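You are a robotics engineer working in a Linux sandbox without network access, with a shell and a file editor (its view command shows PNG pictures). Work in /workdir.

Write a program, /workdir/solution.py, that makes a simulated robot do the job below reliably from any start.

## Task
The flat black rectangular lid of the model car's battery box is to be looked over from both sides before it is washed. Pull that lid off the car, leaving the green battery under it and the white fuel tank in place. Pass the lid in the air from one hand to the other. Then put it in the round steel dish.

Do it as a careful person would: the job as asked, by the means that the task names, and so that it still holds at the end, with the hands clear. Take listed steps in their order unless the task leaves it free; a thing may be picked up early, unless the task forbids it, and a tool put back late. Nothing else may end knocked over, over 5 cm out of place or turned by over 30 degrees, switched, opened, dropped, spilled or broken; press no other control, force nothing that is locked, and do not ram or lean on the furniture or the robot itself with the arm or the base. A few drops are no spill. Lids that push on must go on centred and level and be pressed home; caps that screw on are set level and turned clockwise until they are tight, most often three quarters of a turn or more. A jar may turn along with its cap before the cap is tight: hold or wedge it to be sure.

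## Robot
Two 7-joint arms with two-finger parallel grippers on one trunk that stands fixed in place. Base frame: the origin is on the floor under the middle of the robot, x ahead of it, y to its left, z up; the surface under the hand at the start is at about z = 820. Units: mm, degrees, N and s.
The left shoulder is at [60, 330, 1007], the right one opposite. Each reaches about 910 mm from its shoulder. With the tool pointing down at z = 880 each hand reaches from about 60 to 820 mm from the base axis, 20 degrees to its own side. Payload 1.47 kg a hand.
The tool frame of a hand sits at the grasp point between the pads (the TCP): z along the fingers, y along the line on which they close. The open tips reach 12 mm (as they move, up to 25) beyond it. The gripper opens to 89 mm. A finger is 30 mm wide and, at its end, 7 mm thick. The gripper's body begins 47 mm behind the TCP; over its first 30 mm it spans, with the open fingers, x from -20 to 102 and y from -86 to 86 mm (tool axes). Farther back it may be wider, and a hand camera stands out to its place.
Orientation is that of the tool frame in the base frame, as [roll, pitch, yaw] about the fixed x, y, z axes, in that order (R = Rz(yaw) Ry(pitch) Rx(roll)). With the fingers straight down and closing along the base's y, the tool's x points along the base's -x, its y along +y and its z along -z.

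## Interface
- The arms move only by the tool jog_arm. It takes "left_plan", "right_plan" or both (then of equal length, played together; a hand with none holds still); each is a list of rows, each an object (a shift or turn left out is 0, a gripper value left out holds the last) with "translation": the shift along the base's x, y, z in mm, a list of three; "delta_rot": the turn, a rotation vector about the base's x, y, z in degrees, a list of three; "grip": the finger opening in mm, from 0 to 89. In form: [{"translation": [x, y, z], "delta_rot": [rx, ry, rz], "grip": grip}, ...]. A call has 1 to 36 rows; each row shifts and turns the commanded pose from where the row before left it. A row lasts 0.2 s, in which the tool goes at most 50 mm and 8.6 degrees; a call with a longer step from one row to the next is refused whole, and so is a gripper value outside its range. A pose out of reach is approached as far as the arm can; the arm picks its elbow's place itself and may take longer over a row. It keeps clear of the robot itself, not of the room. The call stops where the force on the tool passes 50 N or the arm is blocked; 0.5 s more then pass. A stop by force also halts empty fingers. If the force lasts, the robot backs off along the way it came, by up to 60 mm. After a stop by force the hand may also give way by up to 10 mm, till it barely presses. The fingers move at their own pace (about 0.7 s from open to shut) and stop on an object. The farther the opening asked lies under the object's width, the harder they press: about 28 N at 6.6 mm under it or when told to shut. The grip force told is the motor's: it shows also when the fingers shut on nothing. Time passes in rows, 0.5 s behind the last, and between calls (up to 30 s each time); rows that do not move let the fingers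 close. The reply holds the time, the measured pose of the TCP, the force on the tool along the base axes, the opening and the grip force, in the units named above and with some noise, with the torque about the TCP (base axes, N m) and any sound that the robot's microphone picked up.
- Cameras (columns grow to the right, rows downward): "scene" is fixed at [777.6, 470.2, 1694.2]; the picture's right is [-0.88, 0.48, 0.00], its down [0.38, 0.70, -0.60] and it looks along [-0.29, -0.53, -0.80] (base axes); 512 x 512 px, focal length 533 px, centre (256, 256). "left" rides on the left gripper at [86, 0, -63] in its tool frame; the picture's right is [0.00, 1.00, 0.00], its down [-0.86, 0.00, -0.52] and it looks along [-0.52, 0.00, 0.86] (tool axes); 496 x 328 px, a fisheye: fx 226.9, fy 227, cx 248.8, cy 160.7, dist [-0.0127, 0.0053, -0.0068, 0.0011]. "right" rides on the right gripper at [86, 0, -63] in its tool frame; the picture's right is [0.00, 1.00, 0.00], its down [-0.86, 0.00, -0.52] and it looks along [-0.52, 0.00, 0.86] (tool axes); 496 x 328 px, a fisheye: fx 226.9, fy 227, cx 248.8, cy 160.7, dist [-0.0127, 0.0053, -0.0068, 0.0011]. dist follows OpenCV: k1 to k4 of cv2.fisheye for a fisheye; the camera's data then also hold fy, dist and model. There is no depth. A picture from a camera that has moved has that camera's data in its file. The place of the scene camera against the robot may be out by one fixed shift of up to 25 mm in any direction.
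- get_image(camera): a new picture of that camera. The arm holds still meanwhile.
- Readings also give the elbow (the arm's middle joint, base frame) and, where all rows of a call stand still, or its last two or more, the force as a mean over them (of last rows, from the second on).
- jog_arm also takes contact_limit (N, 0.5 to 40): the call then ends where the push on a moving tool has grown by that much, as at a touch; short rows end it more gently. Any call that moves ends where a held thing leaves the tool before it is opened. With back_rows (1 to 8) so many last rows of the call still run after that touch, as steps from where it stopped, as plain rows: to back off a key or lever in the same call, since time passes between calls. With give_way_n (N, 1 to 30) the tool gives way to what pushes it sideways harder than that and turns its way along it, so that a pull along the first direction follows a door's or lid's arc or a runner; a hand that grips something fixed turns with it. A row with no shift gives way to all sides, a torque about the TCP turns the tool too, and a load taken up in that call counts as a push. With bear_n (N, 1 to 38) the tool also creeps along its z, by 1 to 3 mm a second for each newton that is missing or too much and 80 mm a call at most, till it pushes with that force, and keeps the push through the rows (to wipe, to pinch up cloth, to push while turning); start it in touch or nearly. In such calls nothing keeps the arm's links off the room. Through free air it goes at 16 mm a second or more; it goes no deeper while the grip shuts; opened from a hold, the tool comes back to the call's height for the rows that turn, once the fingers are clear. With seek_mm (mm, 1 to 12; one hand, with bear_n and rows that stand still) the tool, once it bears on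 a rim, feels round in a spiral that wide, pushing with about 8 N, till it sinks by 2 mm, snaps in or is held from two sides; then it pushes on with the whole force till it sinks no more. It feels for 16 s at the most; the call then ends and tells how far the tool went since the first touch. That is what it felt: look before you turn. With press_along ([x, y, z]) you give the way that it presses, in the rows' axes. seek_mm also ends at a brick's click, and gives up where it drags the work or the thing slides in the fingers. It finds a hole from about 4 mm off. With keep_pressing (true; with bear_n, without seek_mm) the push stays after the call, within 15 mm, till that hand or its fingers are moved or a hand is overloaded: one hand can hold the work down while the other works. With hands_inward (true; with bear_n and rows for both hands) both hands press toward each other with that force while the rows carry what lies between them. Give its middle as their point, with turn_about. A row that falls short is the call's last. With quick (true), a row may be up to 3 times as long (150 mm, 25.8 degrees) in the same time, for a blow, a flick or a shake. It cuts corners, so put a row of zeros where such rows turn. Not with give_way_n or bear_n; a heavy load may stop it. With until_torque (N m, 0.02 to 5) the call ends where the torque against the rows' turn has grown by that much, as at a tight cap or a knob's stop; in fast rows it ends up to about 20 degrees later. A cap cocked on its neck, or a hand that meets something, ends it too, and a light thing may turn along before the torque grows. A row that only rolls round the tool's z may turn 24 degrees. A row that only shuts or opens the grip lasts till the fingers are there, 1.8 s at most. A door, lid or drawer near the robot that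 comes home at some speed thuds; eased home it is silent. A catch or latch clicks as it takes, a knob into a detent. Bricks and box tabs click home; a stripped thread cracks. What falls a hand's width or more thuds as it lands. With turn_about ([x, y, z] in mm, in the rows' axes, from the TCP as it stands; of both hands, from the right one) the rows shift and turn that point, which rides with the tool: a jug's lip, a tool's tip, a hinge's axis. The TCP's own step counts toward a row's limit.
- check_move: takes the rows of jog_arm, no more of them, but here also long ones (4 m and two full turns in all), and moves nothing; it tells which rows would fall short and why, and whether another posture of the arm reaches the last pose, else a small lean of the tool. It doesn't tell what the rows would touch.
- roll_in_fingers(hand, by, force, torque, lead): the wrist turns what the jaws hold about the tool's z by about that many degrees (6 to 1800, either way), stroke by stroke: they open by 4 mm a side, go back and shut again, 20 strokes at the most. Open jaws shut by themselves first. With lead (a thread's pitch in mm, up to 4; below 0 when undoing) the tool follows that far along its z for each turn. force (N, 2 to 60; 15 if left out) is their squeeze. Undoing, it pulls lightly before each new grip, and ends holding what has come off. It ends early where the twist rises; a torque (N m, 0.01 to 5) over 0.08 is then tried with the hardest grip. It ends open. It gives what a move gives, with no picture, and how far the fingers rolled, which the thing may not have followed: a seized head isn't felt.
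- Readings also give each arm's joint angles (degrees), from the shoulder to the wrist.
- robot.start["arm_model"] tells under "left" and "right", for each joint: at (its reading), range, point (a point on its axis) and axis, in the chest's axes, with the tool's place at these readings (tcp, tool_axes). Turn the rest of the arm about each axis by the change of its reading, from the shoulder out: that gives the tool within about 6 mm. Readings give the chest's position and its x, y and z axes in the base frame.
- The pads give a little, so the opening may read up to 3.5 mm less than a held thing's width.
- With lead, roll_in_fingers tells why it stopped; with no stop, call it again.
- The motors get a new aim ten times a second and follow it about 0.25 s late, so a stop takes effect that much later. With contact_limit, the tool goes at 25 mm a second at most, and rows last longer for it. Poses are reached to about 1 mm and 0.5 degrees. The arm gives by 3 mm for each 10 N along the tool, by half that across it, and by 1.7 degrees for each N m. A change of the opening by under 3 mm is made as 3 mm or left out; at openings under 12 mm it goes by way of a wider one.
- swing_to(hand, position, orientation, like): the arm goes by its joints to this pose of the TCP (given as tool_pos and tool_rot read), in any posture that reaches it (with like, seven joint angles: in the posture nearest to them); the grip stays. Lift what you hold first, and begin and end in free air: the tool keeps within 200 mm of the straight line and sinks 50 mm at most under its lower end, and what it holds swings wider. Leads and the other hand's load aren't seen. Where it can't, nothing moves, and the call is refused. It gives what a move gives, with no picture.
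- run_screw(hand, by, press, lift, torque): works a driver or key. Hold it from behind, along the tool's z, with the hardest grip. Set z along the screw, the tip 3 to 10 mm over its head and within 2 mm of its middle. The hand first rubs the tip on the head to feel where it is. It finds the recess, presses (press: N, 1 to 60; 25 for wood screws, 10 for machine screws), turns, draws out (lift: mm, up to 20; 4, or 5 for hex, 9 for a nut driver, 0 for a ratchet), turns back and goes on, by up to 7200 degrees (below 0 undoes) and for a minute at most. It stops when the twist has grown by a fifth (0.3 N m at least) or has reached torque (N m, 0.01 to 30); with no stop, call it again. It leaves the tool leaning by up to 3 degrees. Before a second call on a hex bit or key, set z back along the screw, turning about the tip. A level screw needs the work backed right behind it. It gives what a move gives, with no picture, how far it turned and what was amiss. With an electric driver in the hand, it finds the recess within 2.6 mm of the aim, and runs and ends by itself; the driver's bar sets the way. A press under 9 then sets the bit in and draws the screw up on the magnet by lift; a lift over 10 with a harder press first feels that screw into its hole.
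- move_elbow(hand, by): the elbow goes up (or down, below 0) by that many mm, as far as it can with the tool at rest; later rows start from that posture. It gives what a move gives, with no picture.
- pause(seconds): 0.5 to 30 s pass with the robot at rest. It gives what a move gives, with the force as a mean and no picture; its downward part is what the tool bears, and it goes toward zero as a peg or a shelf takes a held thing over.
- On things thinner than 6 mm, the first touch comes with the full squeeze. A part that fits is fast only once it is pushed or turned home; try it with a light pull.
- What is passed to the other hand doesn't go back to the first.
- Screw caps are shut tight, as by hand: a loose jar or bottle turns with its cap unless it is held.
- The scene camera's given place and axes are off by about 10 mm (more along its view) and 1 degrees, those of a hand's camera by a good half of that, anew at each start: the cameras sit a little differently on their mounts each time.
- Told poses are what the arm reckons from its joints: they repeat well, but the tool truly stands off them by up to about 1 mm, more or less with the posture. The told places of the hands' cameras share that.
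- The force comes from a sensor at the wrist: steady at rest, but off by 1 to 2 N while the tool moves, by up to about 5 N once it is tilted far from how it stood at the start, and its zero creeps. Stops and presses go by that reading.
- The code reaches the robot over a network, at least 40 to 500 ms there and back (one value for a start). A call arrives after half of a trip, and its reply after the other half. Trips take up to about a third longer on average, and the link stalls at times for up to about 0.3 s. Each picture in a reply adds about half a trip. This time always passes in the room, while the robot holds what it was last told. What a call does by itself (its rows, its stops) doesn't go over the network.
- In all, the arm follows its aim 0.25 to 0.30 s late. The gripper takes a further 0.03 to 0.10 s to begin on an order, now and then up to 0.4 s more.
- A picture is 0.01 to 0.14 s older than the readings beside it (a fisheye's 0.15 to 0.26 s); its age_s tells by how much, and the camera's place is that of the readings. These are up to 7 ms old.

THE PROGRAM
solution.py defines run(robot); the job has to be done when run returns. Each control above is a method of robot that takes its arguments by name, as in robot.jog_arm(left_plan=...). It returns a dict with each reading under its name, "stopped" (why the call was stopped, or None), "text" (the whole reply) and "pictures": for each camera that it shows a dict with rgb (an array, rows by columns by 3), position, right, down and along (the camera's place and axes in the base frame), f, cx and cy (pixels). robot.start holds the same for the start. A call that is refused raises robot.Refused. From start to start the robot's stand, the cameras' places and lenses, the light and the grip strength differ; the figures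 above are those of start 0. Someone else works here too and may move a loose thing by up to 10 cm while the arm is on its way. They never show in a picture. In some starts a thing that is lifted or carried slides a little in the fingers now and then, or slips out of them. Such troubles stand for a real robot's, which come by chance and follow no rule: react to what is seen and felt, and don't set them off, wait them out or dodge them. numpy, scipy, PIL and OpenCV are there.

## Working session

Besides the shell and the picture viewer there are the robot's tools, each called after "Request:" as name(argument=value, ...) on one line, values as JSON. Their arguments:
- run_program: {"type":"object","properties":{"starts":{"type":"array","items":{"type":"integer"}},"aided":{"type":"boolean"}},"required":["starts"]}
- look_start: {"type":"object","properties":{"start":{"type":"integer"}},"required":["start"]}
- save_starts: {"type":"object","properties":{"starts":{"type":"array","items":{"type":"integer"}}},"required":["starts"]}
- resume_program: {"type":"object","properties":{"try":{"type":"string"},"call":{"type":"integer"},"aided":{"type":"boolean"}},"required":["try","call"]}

Start 0 reads:
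clock: 0.0
left_tool_pos: [328.2, 212.6, 1194.5]
left_tool_rot: [-180.0, 0.0, 179.7]
left_force: [0.0, 0.0, 0.0]
left_torque: [0.0, 0.0, 0.0]
left_finger_gap: 88.8
left_finger_force: 0.0
left_joint angles: [58.1, -32.8, -20.2, 106.0, -11.2, 104.9, -142.4]
left_elbow: [13.9, 439.0, 1280.0]
right_tool_pos: [378.8, -100.5, 1160.3]
right_tool_rot: [-180.0, 0.0, 179.9]
right_force: [0.0, 0.0, 0.0]
right_torque: [0.0, 0.0, 0.0]
right_finger_gap: 88.8
right_finger_force: 0.1
right_joint angles: [48.4, -14.0, -10.4, 99.4, -2.5, 94.4, -141.8]
right_elbow: [52.9, -352.1, 1304.0]
chest position: [-0.1, -0.1, 1007.0]
chest axes: [[1.0, -0.0002, 0.0], [0.0002, 1.0, 0.0], [0.0, 0.0, 1.0]]
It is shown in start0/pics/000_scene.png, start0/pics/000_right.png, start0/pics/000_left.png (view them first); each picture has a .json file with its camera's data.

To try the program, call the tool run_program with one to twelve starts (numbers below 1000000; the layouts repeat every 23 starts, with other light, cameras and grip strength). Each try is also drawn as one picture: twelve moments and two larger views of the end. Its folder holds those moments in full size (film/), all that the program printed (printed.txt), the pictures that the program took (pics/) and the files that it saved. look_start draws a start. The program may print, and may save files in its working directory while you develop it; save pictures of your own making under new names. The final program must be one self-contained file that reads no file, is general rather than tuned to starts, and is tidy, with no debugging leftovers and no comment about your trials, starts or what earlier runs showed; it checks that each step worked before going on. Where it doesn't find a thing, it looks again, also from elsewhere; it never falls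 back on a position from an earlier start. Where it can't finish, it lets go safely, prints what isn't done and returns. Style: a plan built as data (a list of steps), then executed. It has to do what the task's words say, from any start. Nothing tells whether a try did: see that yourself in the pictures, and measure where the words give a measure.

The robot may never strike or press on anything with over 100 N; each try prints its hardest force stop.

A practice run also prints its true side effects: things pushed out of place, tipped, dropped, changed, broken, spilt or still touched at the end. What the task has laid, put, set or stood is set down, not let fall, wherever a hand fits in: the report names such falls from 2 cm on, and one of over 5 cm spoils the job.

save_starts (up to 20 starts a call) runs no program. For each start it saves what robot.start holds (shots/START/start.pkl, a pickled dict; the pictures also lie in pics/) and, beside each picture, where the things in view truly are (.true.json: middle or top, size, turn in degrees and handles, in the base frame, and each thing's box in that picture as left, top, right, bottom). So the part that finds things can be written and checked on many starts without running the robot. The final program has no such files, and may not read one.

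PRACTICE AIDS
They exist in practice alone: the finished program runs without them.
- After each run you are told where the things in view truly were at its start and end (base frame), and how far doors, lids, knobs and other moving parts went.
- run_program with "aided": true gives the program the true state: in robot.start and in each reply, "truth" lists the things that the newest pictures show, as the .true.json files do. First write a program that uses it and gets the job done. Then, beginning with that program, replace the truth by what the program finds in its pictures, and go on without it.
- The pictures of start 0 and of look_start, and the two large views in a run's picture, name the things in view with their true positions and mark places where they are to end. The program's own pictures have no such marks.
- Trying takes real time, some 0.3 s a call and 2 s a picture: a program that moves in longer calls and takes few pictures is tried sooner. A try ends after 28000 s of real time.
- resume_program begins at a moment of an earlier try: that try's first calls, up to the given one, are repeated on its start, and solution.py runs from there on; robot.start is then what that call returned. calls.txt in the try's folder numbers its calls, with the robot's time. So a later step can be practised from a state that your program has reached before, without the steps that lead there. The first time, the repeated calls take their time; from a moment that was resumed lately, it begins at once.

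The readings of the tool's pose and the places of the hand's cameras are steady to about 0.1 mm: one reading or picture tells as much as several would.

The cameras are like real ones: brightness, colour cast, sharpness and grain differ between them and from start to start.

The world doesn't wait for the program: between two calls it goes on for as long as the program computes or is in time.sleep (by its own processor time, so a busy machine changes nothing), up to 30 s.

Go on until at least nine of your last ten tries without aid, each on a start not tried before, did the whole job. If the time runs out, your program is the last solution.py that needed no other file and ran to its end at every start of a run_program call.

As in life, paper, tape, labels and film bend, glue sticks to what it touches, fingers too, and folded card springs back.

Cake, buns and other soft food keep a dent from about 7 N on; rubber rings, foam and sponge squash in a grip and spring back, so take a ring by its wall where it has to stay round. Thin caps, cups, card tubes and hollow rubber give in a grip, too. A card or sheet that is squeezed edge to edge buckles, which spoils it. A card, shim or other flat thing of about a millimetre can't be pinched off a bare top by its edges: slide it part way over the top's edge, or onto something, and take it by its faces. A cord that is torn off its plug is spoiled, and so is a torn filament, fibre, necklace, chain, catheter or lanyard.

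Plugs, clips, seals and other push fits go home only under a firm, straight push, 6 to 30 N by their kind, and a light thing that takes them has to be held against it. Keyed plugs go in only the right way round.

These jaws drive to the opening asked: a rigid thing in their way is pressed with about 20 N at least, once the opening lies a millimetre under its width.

```bash
cd /workdir; ls -laR . | head -50; cat start0/pics/*.json; nproc; free -g; python3 -c "import cv2, numpy, scipy; print(cv2.__version__, numpy.__version__, scipy.__version__)"
```

```text
.:
total 16
drwxr-xr-x  4 agent agent 4096 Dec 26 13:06 .
drwxr-xr-x 22 root  root  4096 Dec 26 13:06 ..
drwxr-xr-x  2 agent agent 4096 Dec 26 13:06 pics
drwxr-xr-x  3 agent agent 4096 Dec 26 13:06 start0

./pics:
total 8
drwxr-xr-x 2 agent agent 4096 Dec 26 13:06 .
drwxr-xr-x 4 agent agent 4096 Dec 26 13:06 ..

./start0:
total 12
drwxr-xr-x 3 agent agent 4096 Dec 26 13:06 .
drwxr-xr-x 4 agent agent 4096 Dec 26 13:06 ..
drwxr-xr-x 2 agent agent 4096 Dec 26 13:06 pics

./start0/pics:
total 904
drwxr-xr-x 2 agent agent   4096 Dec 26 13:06 .
drwxr-xr-x 3 agent agent   4096 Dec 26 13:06 ..
-rw-r--r-- 1 agent agent    271 Jan  1  1970 000_left.json
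-rw-r--r-- 1 agent agent 258318 Jan  1  1970 000_left.png
-rw-r--r-- 1 agent agent    273 Jan  1  1970 000_right.json
-rw-r--r-- 1 agent agent 209342 Jan  1  1970 000_right.png
-rw-r--r-- 1 agent agent    196 Jan  1  1970 000_scene.json
-rw-r--r-- 1 agent agent 428667 Jan  1  1970 000_scene.png
{"position": [241.6, 213.5, 1258.5], "right": [0.0053, 1.0, 0.0003], "down": [0.8557, -0.0048, 0.5175], "along": [0.5175, -0.0025, -0.8557], "f": 226.9, "cx": 248.8, "cy": 160.7, "fy": 227.0, "dist": [-0.0127, 0.0053, -0.0068, 0.0011], "model": "fisheye", "age_s": 0.218}{"position": [292.3, -100.8, 1223.1], "right": [0.0005, 1.0, -0.0001], "down": [0.8558, -0.0003, 0.5174], "along": [0.5174, -0.0003, -0.8558], "f": 226.9, "cx": 248.8, "cy": 160.7, "fy": 227.0, "dist": [-0.0127, 0.0053, -0.0068, 0.0011], "model": "fisheye", "age_s": 0.226}{"position": [777.6, 470.2, 1694.2], "right": [-0.8776, 0.4794, 0.0], "down": [0.3829, 0.7009, -0.6017], "along": [-0.2885, -0.5281, -0.7987], "f": 532.9, "cx": 256.0, "cy": 256.0, "age_s": 0.021}2
               total        used        free      shared  buff/cache   available
Mem:               3           0           3           0           0           3
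Swap:              0           0           0
4.12.0 2.3.5 1.16.1
```

View /workdir/start0/pics/000_scene.png

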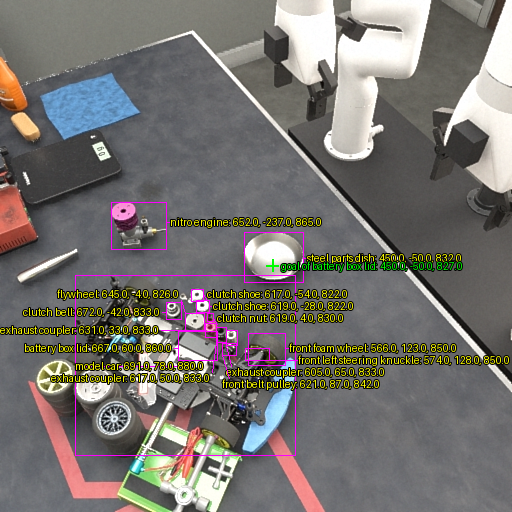

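View /workdir/start0/pics/000_right.png

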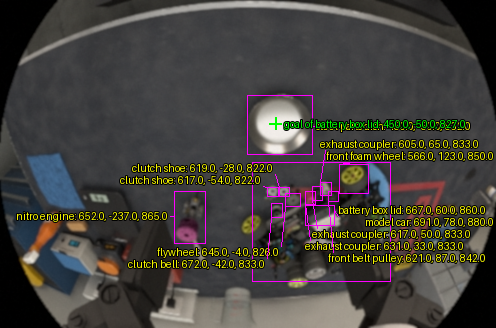

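View /workdir/start0/pics/000_left.png

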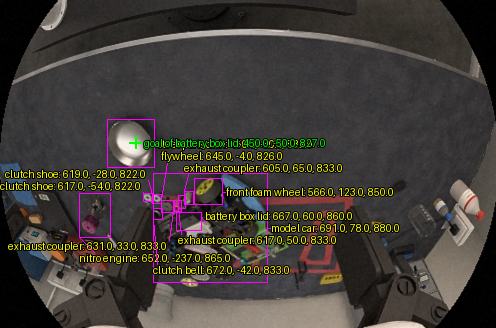

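Request:
save_starts(starts=[0,1,2,3,4,5,6,7,8,9,10,11,12,13,14,15,16,17,18,19])

```text
shots/0: start.pkl, pics/000_scene.true.json, pics/000_right.true.json, pics/000_left.true.json
shots/1: start.pkl, pics/000_scene.true.json, pics/000_right.true.json, pics/000_left.true.json
shots/2: start.pkl, pics/000_scene.true.json, pics/000_right.true.json, pics/000_left.true.json
shots/3: start.pkl, pics/000_scene.true.json, pics/000_right.true.json, pics/000_left.true.json
shots/4: start.pkl, pics/000_scene.true.json, pics/000_right.true.json, pics/000_left.true.json
shots/5: start.pkl, pics/000_scene.true.json, pics/000_right.true.json, pics/000_left.true.json
shots/6: start.pkl, pics/000_scene.true.json, pics/000_right.true.json, pics/000_left.true.json
shots/7: start.pkl, pics/000_scene.true.json, pics/000_right.true.json, pics/000_left.true.json
shots/8: start.pkl, pics/000_scene.true.json, pics/000_right.true.json, pics/000_left.true.json
shots/9: start.pkl, pics/000_scene.true.json, pics/000_right.true.json, pics/000_left.true.json
shots/10: start.pkl, pics/000_scene.true.json, pics/000_right.true.json, pics/000_left.true.json
shots/11: start.pkl, pics/000_scene.true.json, pics/000_right.true.json, pics/000_left.true.json
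shots/12: start.pkl, pics/000_scene.true.json, pics/000_right.true.json, pics/000_left.true.json
shots/13: start.pkl, pics/000_scene.true.json, pics/000_right.true.json, pics/000_left.true.json
shots/14: start.pkl, pics/000_scene.true.json, pics/000_right.true.json, pics/000_left.true.json
shots/15: start.pkl, pics/000_scene.true.json, pics/000_right.true.json, pics/000_left.true.json
shots/16: start.pkl, pics/000_scene.true.json, pics/000_right.true.json, pics/000_left.true.json
shots/17: start.pkl, pics/000_scene.true.json, pics/000_right.true.json, pics/000_left.true.json
shots/18: start.pkl, pics/000_scene.true.json, pics/000_right.true.json, pics/000_left.true.json
shots/19: start.pkl, pics/000_scene.true.json, pics/000_right.true.json, pics/000_left.true.json
```

Request:
save_starts(starts=[20,21,22,23,24,25,26,27,28,29,30,31,32,33,34,35,36,37,38,39])

```text
shots/20: start.pkl, pics/000_scene.true.json, pics/000_right.true.json, pics/000_left.true.json
shots/21: start.pkl, pics/000_scene.true.json, pics/000_right.true.json, pics/000_left.true.json
shots/22: start.pkl, pics/000_scene.true.json, pics/000_right.true.json, pics/000_left.true.json
shots/23: start.pkl, pics/000_scene.true.json, pics/000_right.true.json, pics/000_left.true.json
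shots/24: start.pkl, pics/000_scene.true.json, pics/000_right.true.json, pics/000_left.true.json
shots/25: start.pkl, pics/000_scene.true.json, pics/000_right.true.json, pics/000_left.true.json
shots/26: start.pkl, pics/000_scene.true.json, pics/000_right.true.json, pics/000_left.true.json
shots/27: start.pkl, pics/000_scene.true.json, pics/000_right.true.json, pics/000_left.true.json
shots/28: start.pkl, pics/000_scene.true.json, pics/000_right.true.json, pics/000_left.true.json
shots/29: start.pkl, pics/000_scene.true.json, pics/000_right.true.json, pics/000_left.true.json
shots/30: start.pkl, pics/000_scene.true.json, pics/000_right.true.json, pics/000_left.true.json
shots/31: start.pkl, pics/000_scene.true.json, pics/000_right.true.json, pics/000_left.true.json
shots/32: start.pkl, pics/000_scene.true.json, pics/000_right.true.json, pics/000_left.true.json
shots/33: start.pkl, pics/000_scene.true.json, pics/000_right.true.json, pics/000_left.true.json
shots/34: start.pkl, pics/000_scene.true.json, pics/000_right.true.json, pics/000_left.true.json
shots/35: start.pkl, pics/000_scene.true.json, pics/000_right.true.json, pics/000_left.true.json
shots/36: start.pkl, pics/000_scene.true.json, pics/000_right.true.json, pics/000_left.true.json
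shots/37: start.pkl, pics/000_scene.true.json, pics/000_right.true.json, pics/000_left.true.json
shots/38: start.pkl, pics/000_scene.true.json, pics/000_right.true.json, pics/000_left.true.json
shots/39: start.pkl, pics/000_scene.true.json, pics/000_right.true.json, pics/000_left.true.json
```

```bash
cd /workdir; ls shots/0 shots/0/pics; cat shots/0/pics/000_scene.true.json; python3 -c "
import pickle
d=pickle.load(open('shots/0/start.pkl','rb'))
for k,v in d.items():
    if k=='pictures':
        for c,p in v.items(): print(c,{a:(b if a!='rgb' else b.shape) for a,b in p.items()})
    else: print(k,v)
"
```

```text
shots/0:
pics
start.pkl

shots/0/pics:
000_left.json
000_left.png
000_left.true.json
000_right.json
000_right.png
000_right.true.json
000_scene.json
000_scene.png
000_scene.true.json
{"time_s": 0.0, "things": [{"name": "model car", "centre": [691.0, 78.0, 880.0], "size": [364.0, 173.0, 112.0], "yaw": -57.0, "tilt": 0, "foot_top_z": [824.0, 936.0], "box": [75, 275, 295, 455]}, {"name": "battery box lid", "centre": [667.0, 60.0, 860.0], "size": [62.0, 28.0, 13.0], "yaw": -57.0, "tilt": 0, "foot_top_z": [853.0, 866.0], "box": [178, 331, 217, 360]}, {"name": "steel parts dish", "centre": [450.0, -50.0, 832.0], "size": [116.0, 113.0, 25.0], "yaw": -90.0, "tilt": 0, "foot_top_z": [820.0, 845.0], "box": [244, 232, 303, 282]}, {"name": "clutch shoe", "centre": [617.0, -54.0, 822.0], "size": [23.0, 23.0, 5.0], "yaw": -51.0, "tilt": 0, "foot_top_z": [820.0, 825.0], "box": [191, 289, 203, 301]}, {"name": "clutch shoe", "centre": [619.0, -28.0, 822.0], "size": [23.0, 23.0, 5.0], "yaw": -54.0, "tilt": 0, "foot_top_z": [820.0, 825.0], "box": [196, 300, 209, 312]}, {"name": "clutch nut", "centre": [619.0, 4.0, 830.0], "size": [11.0, 11.0, 20.0], "yaw": -80.0, "tilt": 0, "foot_top_z":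 [820.0, 840.0], "box": [207, 313, 213, 321]}, {"name": "front foam wheel", "centre": [566.0, 123.0, 850.0], "size": [61.0, 61.0, 26.0], "yaw": -57.0, "tilt": 90, "foot_top_z": [819.0, 881.0], "box": [248, 333, 285, 365]}, {"name": "exhaust coupler", "centre": [605.0, 65.0, 833.0], "size": [18.0, 18.0, 27.0], "yaw": -90.0, "tilt": 0, "foot_top_z": [820.0, 847.0], "box": [226, 330, 237, 345]}, {"name": "front left steering knuckle", "centre": [574.0, 128.0, 850.0], "moves": "turns", "axis": [0.0, 0.0, 1.0], "pivot": [574.0, 127.0, 850.0], "now": -0.0, "shut_open": [-18.0, 18.0], "box": [245, 348, 269, 360]}, {"name": "exhaust coupler", "centre": [617.0, 50.0, 833.0], "size": [18.0, 18.0, 27.0], "yaw": -90.0, "tilt": 0, "foot_top_z": [820.0, 847.0], "box": [216, 327, 226, 342]}, {"name": "exhaust coupler", "centre": [631.0, 33.0, 833.0], "size": [18.0, 18.0, 27.0], "yaw": -90.0, "tilt": 0, "foot_top_z": [820.0, 847.0], "box": [205, 323, 216, 337]}, {"name": "nitro engine", "centre": [652.0, -237.0, 865.0], "size": [46.0, 95.0, 90.0], "yaw": -110.0, "tilt": 0, "foot_top_z": [820.0, 910.0], "box": [111, 202, 166, 249]}, {"name": "flywheel", "centre": [645.0, -4.0, 826.0], "size": [35.0, 34.0, 12.0], "yaw": -54.0, "tilt": 0, "foot_top_z": [820.0, 832.0], "box": [185, 313, 204, 330]}, {"name": "front belt pulley", "centre": [621.0, 87.0, 842.0], "moves": "turns", "axis": [0.84, 0.55, 0.0], "pivot": [621.0, 87.0, 842.0], "now": 1.4, "shut_open": [0.0, 360.0], "box": [222, 343, 236, 355]}, {"name": "clutch bell", "centre": [672.0, -42.0, 833.0], "size": [28.0, 28.0, 25.0], "yaw": -90.0, "tilt": 0, "foot_top_z": [820.0, 845.0], "box": [166, 302, 181, 319]}]}stopped None
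text clock: 0.0
left_tool_pos: [328.2, 212.6, 1194.5]
left_tool_rot: [-180.0, 0.0, 179.7]
left_force: [0.0, 0.0, 0.0]
left_torque: [0.0, 0.0, 0.0]
left_finger_gap: 88.8
left_finger_force: 0.0
left_joint angles: [58.1, -32.8, -20.2, 106.0, -11.2, 104.9, -142.4]
left_elbow: [13.9, 439.0, 1280.0]
right_tool_pos: [378.8, -100.5, 1160.3]
right_tool_rot: [-180.0, 0.0, 179.9]
right_force: [0.0, 0.0, 0.0]
right_torque: [0.0, 0.0, 0.0]
right_finger_gap: 88.8
right_finger_force: 0.1
right_joint angles: [48.4, -14.0, -10.4, 99.4, -2.5, 94.4, -141.8]
right_elbow: [52.9, -352.1, 1304.0]
chest position: [-0.1, -0.1, 1007.0]
chest axes: [[1.0, -0.0002, 0.0], [0.0002, 1.0, 0.0], [0.0, 0.0, 1.0]]
clock 0.0
left_tool_pos [328.2, 212.6, 1194.5]
left_tool_rot [-180.0, 0.0, 179.7]
left_force [0.0, 0.0, 0.0]
left_torque [0.0, 0.0, 0.0]
left_finger_gap 88.8
left_finger_force 0.0
left_joint angles [58.1, -32.8, -20.2, 106.0, -11.2, 104.9, -142.4]
left_elbow [13.9, 439.0, 1280.0]
right_tool_pos [378.8, -100.5, 1160.3]
right_tool_rot [-180.0, 0.0, 179.9]
right_force [0.0, 0.0, 0.0]
right_torque [0.0, 0.0, 0.0]
right_finger_gap 88.8
right_finger_force 0.1
right_joint angles [48.4, -14.0, -10.4, 99.4, -2.5, 94.4, -141.8]
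right_elbow [52.9, -352.1, 1304.0]
chest position [-0.1, -0.1, 1007.0]
chest axes [[1.0, -0.0002, 0.0], [0.0002, 1.0, 0.0], [0.0, 0.0, 1.0]]
scene {'position': array([ 777.6,  470.2, 1694.2]), 'right': array([-0.8776,  0.4794,  0.    ]), 'down': array([ 0.3829,  0.7009, -0.6017]), 'along': array([-0.2885, -0.5281, -0.7987]), 'f': 532.9, 'cx': 256.0, 'cy': 256.0, 'age_s': 0.021, 'rgb': (512, 512, 3)}
right {'position': array([ 292.3, -100.8, 1223.1]), 'right': array([ 5.e-04,  1.e+00, -1.e-04]), 'down': array([ 8.558e-01, -3.000e-04,  5.174e-01]), 'along': array([ 5.174e-01, -3.000e-04, -8.558e-01]), 'f': 226.9, 'cx': 248.8, 'cy': 160.7, 'fy': 227.0, 'dist': array([-0.0127,  0.0053, -0.0068,  0.0011]), 'model': 'fisheye', 'age_s': 0.226, 'rgb': (328, 496, 3)}
left {'position': array([ 241.6,  213.5, 1258.5]), 'right': array([5.3e-03, 1.0e+00, 3.0e-04]), 'down': array([ 0.8557, -0.0048,  0.5175]), 'along': array([ 0.5175, -0.0025, -0.8557]), 'f': 226.9, 'cx': 248.8, 'cy': 160.7, 'fy': 227.0, 'dist': array([-0.0127,  0.0053, -0.0068,  0.0011]), 'model': 'fisheye', 'age_s': 0.218, 'rgb': (328, 496, 3)}
arm_model {'left': {'at': [58.09, -32.8, -20.24, 105.99, -11.17, 104.9, -142.36], 'range': [[-175.0, 175.0], [-116.0, 118.0], [-175.0, 175.0], [-3.0, 181.0], [-175.0, 175.0], [-95.0, 178.0], [-175.0, 175.0]], 'point': [[60.0, 330.0, 0.0], [60.0, 330.0, 0.0], [-23.9, 464.7, 246.3], [13.4, 439.2, 273.0], [268.2, 259.4, 434.5], [268.2, 259.4, 434.5], [328.1, 212.7, 337.4]], 'axis': [[0.0, 0.0, -1.0], [0.8489, 0.5285, 0.0], [0.2863, -0.4598, -0.8406], [0.6428, 0.7428, -0.1874], [-0.7619, 0.5945, -0.257], [0.6152, 0.7883, -0.0002], [0.0003, 0.0, 1.0]], 'slides': [False, False, False, False, False, False, False], 'tcp': [328.1, 212.6, 187.7], 'tool_axes': [[-1.0, 0.0058, 0.0003], [0.0058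, 1.0, 0.0], [-0.0003, 0.0, -1.0]]}, 'right': {'at': [48.43, -14.05, -10.37, 99.44, -2.52, 94.42, -141.79], 'range': [[-175.0, 175.0], [-116.0, 118.0], [-175.0, 175.0], [-3.0, 181.0], [-175.0, 175.0], [-95.0, 178.0], [-175.0, 175.0]], 'point': [[60.0, -330.0, 0.0], [60.0, -330.0, 0.0], [12.8, -383.2, 284.2], [53.1, -352.0, 296.8], [319.1, -147.3, 400.2], [319.1, -147.3, 400.2], [378.8, -100.4, 303.1]], 'axis': [[0.0, 0.0, 1.0], [-0.7481, 0.6636, 0.0], [-0.1611, -0.1816, 0.9701], [-0.62, 0.7834, 0.0437], [0.7839, 0.6162, 0.0765], [-0.618, 0.7862, -0.0001], [-0.0004, -0.0004, -1.0]], 'slides': [False, False, False, False, False, False, False], 'tcp': [378.7, -100.4, 153.3], 'tool_axes': [[-1.0, 0.0008, 0.0004], [0.0008, 1.0, -0.0004], [-0.0004, -0.0004, -1.0]]}}
```

```bash
cd /workdir; mkdir -p dev view; cat > dev/summ.py <<'E'
import json,pickle,numpy as np
for s in range(40):
    t={}
    for c in ['scene','left','right']:
        for x in json.load(open(f'shots/{s}/pics/000_{c}.true.json'))['things']:
            t.setdefault(x['name'],x)
    d=pickle.load(open(f'shots/{s}/start.pkl','rb'))
    l=t.get('battery box lid'); c=t['model car']; di=t.get('steel parts dish')
    print(s,'lid',l and (l['centre'],l['size'],l['yaw']),'car',c['centre'],c['size'],c['yaw'],'dish',di['centre'],di['size'], 'cam',d['pictures']['scene']['position'], 'L',d['left_tool_pos'],'R',d['right_tool_pos'])
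E
python3 dev/summ.py
python3 -c "
from PIL import Image
im=Image.open('shots/0/pics/000_scene.png'); im.crop((30,200,330,500)).resize((1200,1200),Image.LANCZOS).save('view/a.png')"
```

```text
0 lid ([667.0, 60.0, 860.0], [62.0, 28.0, 13.0], -57.0) car [691.0, 78.0, 880.0] [364.0, 173.0, 112.0] -57.0 dish [450.0, -50.0, 832.0] [116.0, 113.0, 25.0] cam [ 777.6  470.2 1694.2] L [328.2, 212.6, 1194.5] R [378.8, -100.5, 1160.3]
1 lid ([717.0, 111.0, 860.0], [62.0, 28.0, 13.0], -57.0) car [741.0, 128.0, 880.0] [364.0, 173.0, 112.0] -57.0 dish [500.0, 0.0, 832.0] [116.0, 113.0, 25.0] cam [ 825.2 -868.1 1587.7] L [376.4, 268.9, 1114.6] R [374.1, -117.1, 1173.5]
2 lid ([717.0, 60.0, 860.0], [62.0, 28.0, 13.0], -57.0) car [741.0, 78.0, 880.0] [364.0, 173.0, 112.0] -57.0 dish [500.0, -50.0, 832.0] [116.0, 113.0, 25.0] cam [1076.2 -276.2 1565. ] L [363.6, 146.8, 1198.5] R [381.2, -90.1, 1181.1]
3 lid ([667.0, 61.0, 860.0], [62.0, 28.0, 13.0], -57.0) car [691.0, 78.0, 880.0] [364.0, 173.0, 112.0] -57.0 dish [450.0, -50.0, 832.0] [116.0, 113.0, 25.0] cam [ 992.6  199.1 1682.4] L [353.2, 168.7, 1173.8] R [370.2, -128.2, 1183.0]
4 lid ([717.0, 110.0, 860.0], [62.0, 28.0, 13.0], -57.0) car [741.0, 128.0, 880.0] [364.0, 173.0, 112.0] -57.0 dish [500.0, 0.0, 832.0] [116.0, 113.0, 25.0] cam [ 723.9 -457.2 1570.7] L [385.5, 256.2, 1121.0] R [386.6, -62.2, 1165.4]
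5 lid ([717.0, 60.0, 860.0], [62.0, 28.0, 13.0], -57.0) car [741.0, 78.0, 880.0] [364.0, 173.0, 112.0] -57.0 dish [500.0, -50.0, 832.0] [116.0, 113.0, 25.0] cam [ 893.3  525.6 1628.4] L [330.1, 211.1, 1153.0] R [380.6, -92.5, 1206.1]
6 lid ([667.0, 60.0, 860.0], [62.0, 28.0, 13.0], -57.0) car [691.0, 78.0, 880.0] [364.0, 173.0, 112.0] -57.0 dish [450.0, -50.0, 832.0] [116.0, 113.0, 25.0] cam [ 650.4 -583.2 1493.1] L [327.6, 213.3, 1126.8] R [358.3, -159.9, 1160.6]
7 lid ([717.0, 110.0, 860.0], [62.0, 28.0, 13.0], -57.0) car [741.0, 128.0, 880.0] [364.0, 173.0, 112.0] -57.0 dish [500.0, 0.0, 832.0] [116.0, 113.0, 25.0] cam [1009.  -382.2 1491.4] L [345.5, 184.4, 1200.0] R [384.9, -72.7, 1175.4]
8 lid ([717.0, 60.0, 860.0], [62.0, 28.0, 13.0], -57.0) car [741.0, 78.0, 880.0] [364.0, 173.0, 112.0] -57.0 dish [500.0, -50.0, 832.0] [116.0, 113.0, 25.0] cam [1080.7 -174.2 1613.3] L [361.9, 151.4, 1167.4] R [363.5, -145.7, 1199.5]
9 lid ([667.0, 61.0, 860.0], [62.0, 28.0, 13.0], -57.0) car [691.0, 78.0, 880.0] [364.0, 173.0, 112.0] -57.0 dish [450.0, -50.0, 832.0] [116.0, 113.0, 25.0] cam [1058.2  459.9 1511.8] L [360.3, 154.1, 1168.5] R [371.8, -122.3, 1171.3]
10 lid ([717.0, 110.0, 860.0], [62.0, 28.0, 13.0], -57.0) car [741.0, 128.0, 880.0] [364.0, 173.0, 112.0] -57.0 dish [500.0, 0.0, 832.0] [116.0, 113.0, 25.0] cam [ 902.8 -504.8 1419.2] L [413.7, 207.8, 1128.2] R [385.4, -71.2, 1144.6]
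11 lid ([717.0, 60.0, 860.0], [62.0, 28.0, 13.0], -57.0) car [741.0, 78.0, 880.0] [364.0, 173.0, 112.0] -57.0 dish [500.0, -50.0, 832.0] [116.0, 113.0, 25.0] cam [ 809.1  614.  1592.3] L [357.0, 161.3, 1157.3] R [379.5, -97.5, 1176.1]
12 lid ([717.0, 110.0, 860.0], [62.0, 28.0, 13.0], -57.0) car [741.0, 128.0, 880.0] [364.0, 173.0, 112.0] -57.0 dish [500.0, 0.0, 832.0] [116.0, 113.0, 25.0] cam [1034.6 -320.4 1529.9] L [345.8, 184.8, 1130.2] R [385.9, -67.5, 1217.4]
13 lid ([717.0, 60.0, 860.0], [62.0, 28.0, 13.0], -57.0) car [741.0, 78.0, 880.0] [364.0, 173.0, 112.0] -57.0 dish [500.0, -50.0, 832.0] [116.0, 113.0, 25.0] cam [ 691.1  704.6 1497.2] L [361.1, 150.9, 1188.5] R [360.4, -153.0, 1187.7]
14 lid ([717.0, 110.0, 860.0], [62.0, 28.0, 13.0], -57.0) car [741.0, 128.0, 880.0] [364.0, 173.0, 112.0] -57.0 dish [500.0, 0.0, 832.0] [116.0, 113.0, 25.0] cam [ 620.7 -584.9 1426.6] L [330.9, 209.3, 1148.3] R [375.1, -112.2, 1120.9]
15 lid ([717.0, 60.0, 860.0], [62.0, 28.0, 13.0], -57.0) car [741.0, 78.0, 880.0] [364.0, 173.0, 112.0] -57.0 dish [500.0, -50.0, 832.0] [116.0, 113.0, 25.0] cam [ 681.1 -589.8 1477.1] L [341.2, 192.2, 1180.5] R [380.5, -90.9, 1197.3]
16 lid ([717.0, 110.0, 860.0], [62.0, 28.0, 13.0], -57.0) car [741.0, 128.0, 880.0] [364.0, 173.0, 112.0] -57.0 dish [500.0, 0.0, 832.0] [116.0, 113.0, 25.0] cam [ 989.1 -365.3 1530.1] L [314.8, 232.5, 1212.1] R [375.6, -111.5, 1185.8]
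17 lid ([717.0, 60.0, 860.0], [62.0, 28.0, 13.0], -57.0) car [741.0, 78.0, 880.0] [364.0, 173.0, 112.0] -57.0 dish [500.0, -50.0, 832.0] [116.0, 113.0, 25.0] cam [1009.8  640.6 1423.8] L [355.6, 165.2, 1116.3] R [378.5, -100.1, 1157.4]
18 lid ([717.0, 110.0, 860.0], [62.0, 28.0, 13.0], -57.0) car [741.0, 128.0, 880.0] [364.0, 173.0, 112.0] -57.0 dish [500.0, 0.0, 832.0] [116.0, 113.0, 25.0] cam [1066.5 -123.9 1620.8] L [346.4, 182.2, 1113.5] R [369.4, -131.2, 1196.9]
19 lid ([717.0, 60.0, 860.0], [62.0, 28.0, 13.0], -57.0) car [741.0, 78.0, 880.0] [364.0, 173.0, 112.0] -57.0 dish [500.0, -50.0, 832.0] [116.0, 113.0, 25.0] cam [ 802.   509.9 1678.5] L [333.8, 205.0, 1188.5] R [378.2, -100.7, 1161.6]
20 lid ([717.0, 60.0, 860.0], [62.0, 28.0, 13.0], -57.0) car [741.0, 78.0, 880.0] [364.0, 173.0, 112.0] -57.0 dish [500.0, -50.0, 832.0] [116.0, 113.0, 25.0] cam [1055.5  270.5 1645.9] L [357.0, 161.1, 1174.0] R [363.2, -147.4, 1169.8]
21 lid ([717.0, 60.0, 860.0], [62.0, 28.0, 13.0], -57.0) car [741.0, 78.0, 880.0] [364.0, 173.0, 112.0] -57.0 dish [500.0, -50.0, 832.0] [116.0, 113.0, 25.0] cam [ 694.9  586.7 1637.7] L [336.8, 198.5, 1168.8] R [366.6, -138.4, 1141.3]
22 lid ([717.0, 60.0, 860.0], [62.0, 28.0, 13.0], -57.0) car [741.0, 78.0, 880.0] [364.0, 173.0, 112.0] -57.0 dish [500.0, -50.0, 832.0] [116.0, 113.0, 25.0] cam [ 681.6  751.2 1443.3] L [360.4, 153.5, 1187.9] R [365.4, -141.2, 1161.2]
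23 lid ([667.0, 61.0, 860.0], [62.0, 28.0, 13.0], -57.0) car [691.0, 78.0, 880.0] [364.0, 173.0, 112.0] -57.0 dish [450.0, -50.0, 832.0] [116.0, 113.0, 25.0] cam [ 563.9 -461.3 1633.4] L [331.1, 209.6, 1150.4] R [372.0, -123.0, 1137.4]
24 lid ([717.0, 110.0, 860.0], [62.0, 28.0, 13.0], -57.0) car [741.0, 128.0, 880.0] [364.0, 173.0, 112.0] -57.0 dish [500.0, 0.0, 832.0] [116.0, 113.0, 25.0] cam [ 659.2  653.2 1640.3] L [327.8, 214.0, 1161.6] R [386.4, -64.7, 1171.7]
25 lid ([717.0, 60.0, 860.0], [62.0, 28.0, 13.0], -57.0) car [741.0, 78.0, 880.0] [364.0, 173.0, 112.0] -57.0 dish [500.0, -50.0, 832.0] [116.0, 113.0, 25.0] cam [ 876.3 -454.8 1567.1] L [343.6, 188.3, 1216.5] R [363.2, -146.0, 1157.3]
26 lid ([667.0, 60.0, 860.0], [62.0, 28.0, 13.0], -57.0) car [691.0, 78.0, 880.0] [364.0, 173.0, 112.0] -57.0 dish [450.0, -50.0, 832.0] [116.0, 113.0, 25.0] cam [ 940.1  620.7 1470.1] L [335.2, 201.5, 1208.2] R [377.1, -104.9, 1112.9]
27 lid ([717.0, 110.0, 860.0], [62.0, 28.0, 13.0], -57.0) car [741.0, 128.0, 880.0] [364.0, 173.0, 112.0] -57.0 dish [500.0, 0.0, 832.0] [116.0, 113.0, 25.0] cam [ 770.2  704.9 1564.5] L [318.7, 228.0, 1187.1] R [386.8, -63.0, 1146.7]
28 lid ([717.0, 60.0, 860.0], [62.0, 28.0, 13.0], -57.0) car [741.0, 78.0, 880.0] [364.0, 173.0, 112.0] -57.0 dish [500.0, -50.0, 832.0] [116.0, 113.0, 25.0] cam [ 686.5 -634.5 1409.1] L [334.9, 203.8, 1184.7] R [363.4, -143.9, 1216.4]
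29 lid ([667.0, 60.0, 860.0], [62.0, 28.0, 13.0], -57.0) car [691.0, 78.0, 880.0] [364.0, 173.0, 112.0] -57.0 dish [450.0, -50.0, 832.0] [116.0, 113.0, 25.0] cam [ 855.8  506.1 1632.5] L [361.1, 151.3, 1138.9] R [370.3, -126.7, 1114.5]
30 lid ([717.0, 111.0, 860.0], [62.0, 28.0, 13.0], -57.0) car [741.0, 128.0, 880.0] [364.0, 173.0, 112.0] -57.0 dish [500.0, 0.0, 832.0] [116.0, 113.0, 25.0] cam [1144.5 -151.7 1538.2] L [323.8, 220.5, 1171.6] R [380.5, -92.0, 1136.9]
31 lid ([717.0, 60.0, 860.0], [62.0, 28.0, 13.0], -57.0) car [741.0, 78.0, 880.0] [364.0, 173.0, 112.0] -57.0 dish [500.0, -50.0, 832.0] [116.0, 113.0, 25.0] cam [1148.6  -54.  1593.1] L [335.0, 202.8, 1162.3] R [381.0, -89.2, 1178.9]
32 lid ([667.0, 60.0, 860.0], [62.0, 28.0, 13.0], -57.0) car [691.0, 78.0, 880.0] [364.0, 173.0, 112.0] -57.0 dish [450.0, -50.0, 832.0] [116.0, 113.0, 25.0] cam [ 529.6 -569.5 1523.1] L [337.9, 198.3, 1191.3] R [361.8, -148.8, 1187.6]
33 lid ([717.0, 110.0, 860.0], [62.0, 28.0, 13.0], -57.0) car [741.0, 128.0, 880.0] [364.0, 173.0, 112.0] -57.0 dish [500.0, 0.0, 832.0] [116.0, 113.0, 25.0] cam [1117.8  -38.1 1613.8] L [406.1, 223.6, 1185.9] R [385.3, -72.6, 1184.0]
34 lid ([717.0, 60.0, 860.0], [62.0, 28.0, 13.0], -57.0) car [741.0, 78.0, 880.0] [364.0, 173.0, 112.0] -57.0 dish [500.0, -50.0, 832.0] [116.0, 113.0, 25.0] cam [ 905.2  549.  1591.9] L [356.3, 161.9, 1195.7] R [366.9, -136.9, 1157.5]
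35 lid ([717.0, 110.0, 860.0], [62.0, 28.0, 13.0], -57.0) car [741.0, 128.0, 880.0] [364.0, 173.0, 112.0] -57.0 dish [500.0, 0.0, 832.0] [116.0, 113.0, 25.0] cam [1034.9  344.  1661.8] L [343.5, 187.6, 1184.1] R [383.7, -79.2, 1160.4]
36 lid ([717.0, 60.0, 860.0], [62.0, 28.0, 13.0], -57.0) car [741.0, 78.0, 880.0] [364.0, 173.0, 112.0] -57.0 dish [500.0, -50.0, 832.0] [116.0, 113.0, 25.0] cam [1129.4   25.8 1620.7] L [329.9, 210.7, 1219.5] R [368.1, -133.5, 1187.1]
37 lid ([717.0, 110.0, 860.0], [62.0, 28.0, 13.0], -57.0) car [741.0, 128.0, 880.0] [364.0, 173.0, 112.0] -57.0 dish [500.0, 0.0, 832.0] [116.0, 113.0, 25.0] cam [ 962.7  415.1 1662. ] L [327.7, 214.1, 1125.2] R [375.2, -114.0, 1189.2]
38 lid ([717.0, 60.0, 860.0], [62.0, 28.0, 13.0], -57.0) car [741.0, 78.0, 880.0] [364.0, 173.0, 112.0] -57.0 dish [500.0, -50.0, 832.0] [116.0, 113.0, 25.0] cam [1052.2  302.  1650.2] L [364.6, 143.6, 1131.8] R [378.6, -99.6, 1220.1]
39 lid ([717.0, 110.0, 860.0], [62.0, 28.0, 13.0], -57.0) car [741.0, 128.0, 880.0] [364.0, 173.0, 112.0] -57.0 dish [500.0, 0.0, 832.0] [116.0, 113.0, 25.0] cam [ 645.2 -405.3 1635.9] L [335.9, 199.9, 1204.1] R [383.7, -77.4, 1209.8]
```

View /workdir/view/a.png

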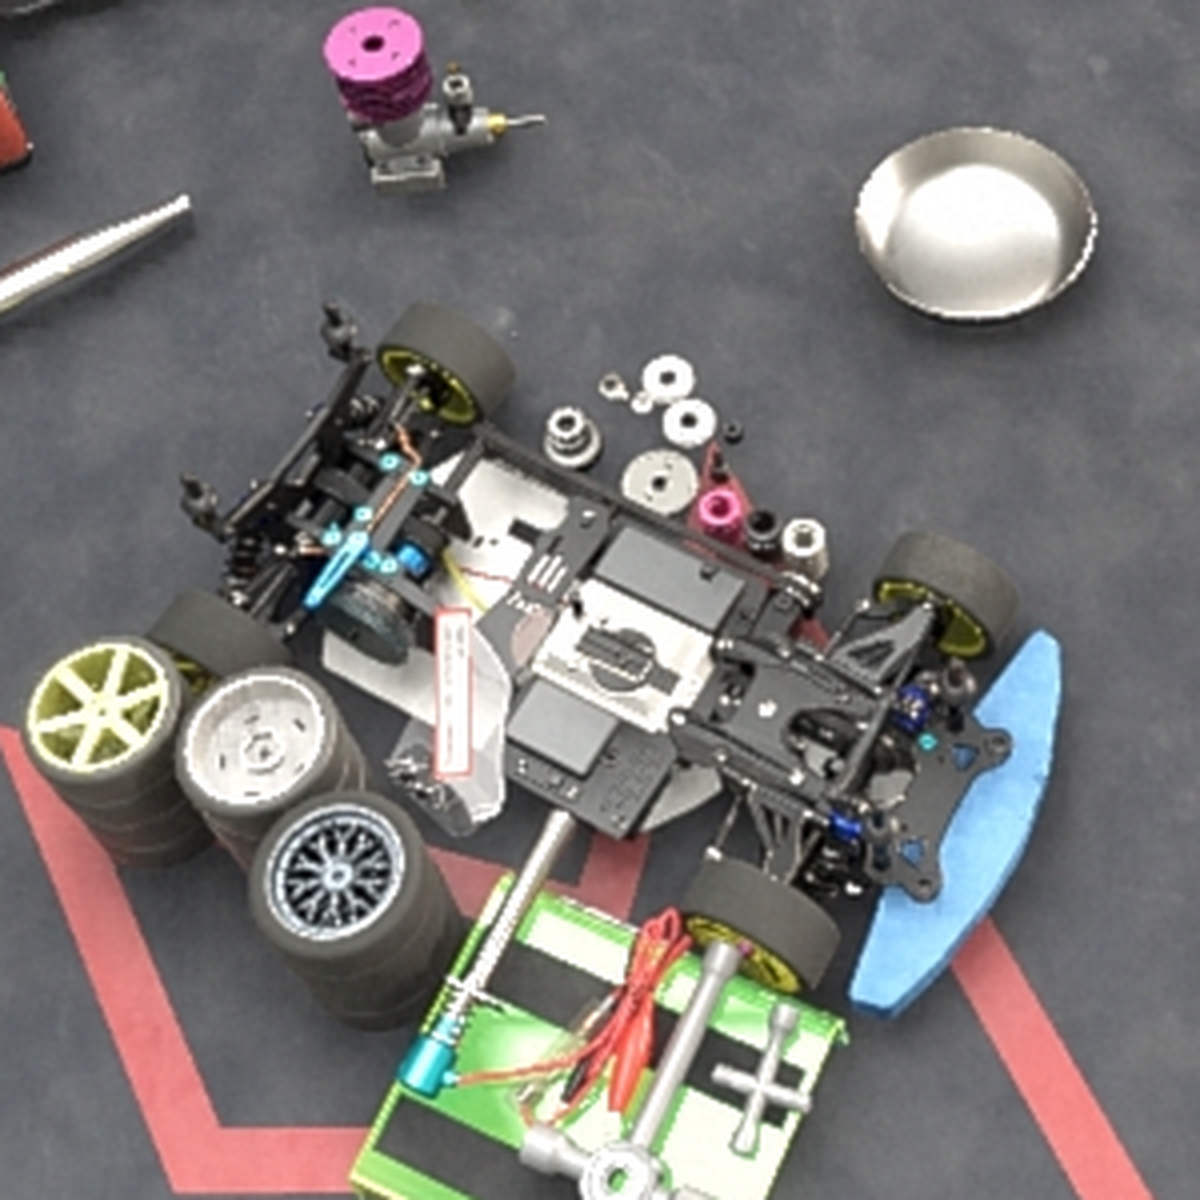

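```bash
cd /workdir; python3 -c "
from PIL import Image
W=Image.new('RGB',(512*3,512*2))
for i,s in enumerate([1,2,4,6,10,17]):
    W.paste(Image.open(f'shots/{s}/pics/000_scene.png'),(512*(i%3),512*(i//3)))
W.save('view/a.png')
W=Image.new('RGB',(496*3,328*4))
for i,s in enumerate([1,2,4,6,10,17]):
    W.paste(Image.open(f'shots/{s}/pics/000_left.png'),(496*(i%3),328*(2*(i//3))))
    W.paste(Image.open(f'shots/{s}/pics/000_right.png'),(496*(i%3),328*(2*(i//3)+1)))
W.save('view/b.png')
"
python3 - <<'E'
import json
for s in [1,2,4]:
    t={}
    for c in ['scene','left','right']:
        for x in json.load(open(f'/workdir/shots/{s}/pics/000_{c}.true.json'))['things']:
            t[(x['name'],tuple(x['centre']))]=x
    print(s)
    for k,x in t.items(): print('  ',x['name'],x['centre'],x.get('size'),x.get('yaw'),x.get('foot_top_z'))
E
```

```text
1
   model car [741.0, 128.0, 880.0] [364.0, 173.0, 112.0] -57.0 [824.0, 936.0]
   battery box lid [717.0, 111.0, 860.0] [62.0, 28.0, 13.0] -57.0 [853.0, 866.0]
   steel parts dish [500.0, 0.0, 832.0] [116.0, 113.0, 25.0] -90.0 [820.0, 845.0]
   front foam wheel [616.0, 173.0, 850.0] [61.0, 61.0, 26.0] -57.0 [819.0, 881.0]
   front left suspension arm [652.0, 189.0, 841.0] None None None
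   front left tie rod [670.0, 168.0, 849.0] None None None
   front belt pulley [671.0, 137.0, 842.0] None None None
   exhaust coupler [655.0, 115.0, 833.0] [18.0, 18.0, 27.0] -90.0 [820.0, 847.0]
   exhaust coupler [667.0, 100.0, 833.0] [18.0, 18.0, 27.0] -90.0 [820.0, 847.0]
   front right suspension arm [725.0, 236.0, 841.0] None None None
2
   model car [741.0, 78.0, 880.0] [364.0, 173.0, 112.0] -57.0 [824.0, 936.0]
   battery box lid [717.0, 60.0, 860.0] [62.0, 28.0, 13.0] -57.0 [853.0, 866.0]
   steel parts dish [500.0, -50.0, 832.0] [116.0, 113.0, 25.0] -90.0 [820.0, 845.0]
   front foam wheel [616.0, 123.0, 850.0] [61.0, 61.0, 26.0] -57.0 [819.0, 881.0]
   front left steering knuckle [624.0, 128.0, 850.0] None None None
4
   model car [741.0, 128.0, 880.0] [364.0, 173.0, 112.0] -57.0 [824.0, 936.0]
   battery box lid [717.0, 110.0, 860.0] [62.0, 28.0, 13.0] -57.0 [853.0, 866.0]
   steel parts dish [500.0, 0.0, 832.0] [116.0, 113.0, 25.0] -90.0 [820.0, 845.0]
   front foam wheel [616.0, 173.0, 850.0] [61.0, 61.0, 26.0] -57.0 [819.0, 881.0]
   front left suspension arm [652.0, 189.0, 841.0] None None None
   front left tie rod [670.0, 168.0, 849.0] None None None
   front belt pulley [671.0, 137.0, 842.0] None None None
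   exhaust coupler [655.0, 115.0, 833.0] [18.0, 18.0, 27.0] -90.0 [820.0, 847.0]
   exhaust coupler [667.0, 100.0, 833.0] [18.0, 18.0, 27.0] -90.0 [820.0, 847.0]
   front right suspension arm [725.0, 236.0, 841.0] None None None
   clutch shoe [667.0, -4.0, 822.0] [23.0, 23.0, 5.0] -51.0 [820.0, 825.0]
   exhaust coupler [681.0, 83.0, 833.0] [18.0, 18.0, 27.0] -90.0 [820.0, 847.0]
   front right tie rod [738.0, 213.0, 849.0] None None None
   front right steering knuckle [743.0, 256.0, 850.0] None None None
```

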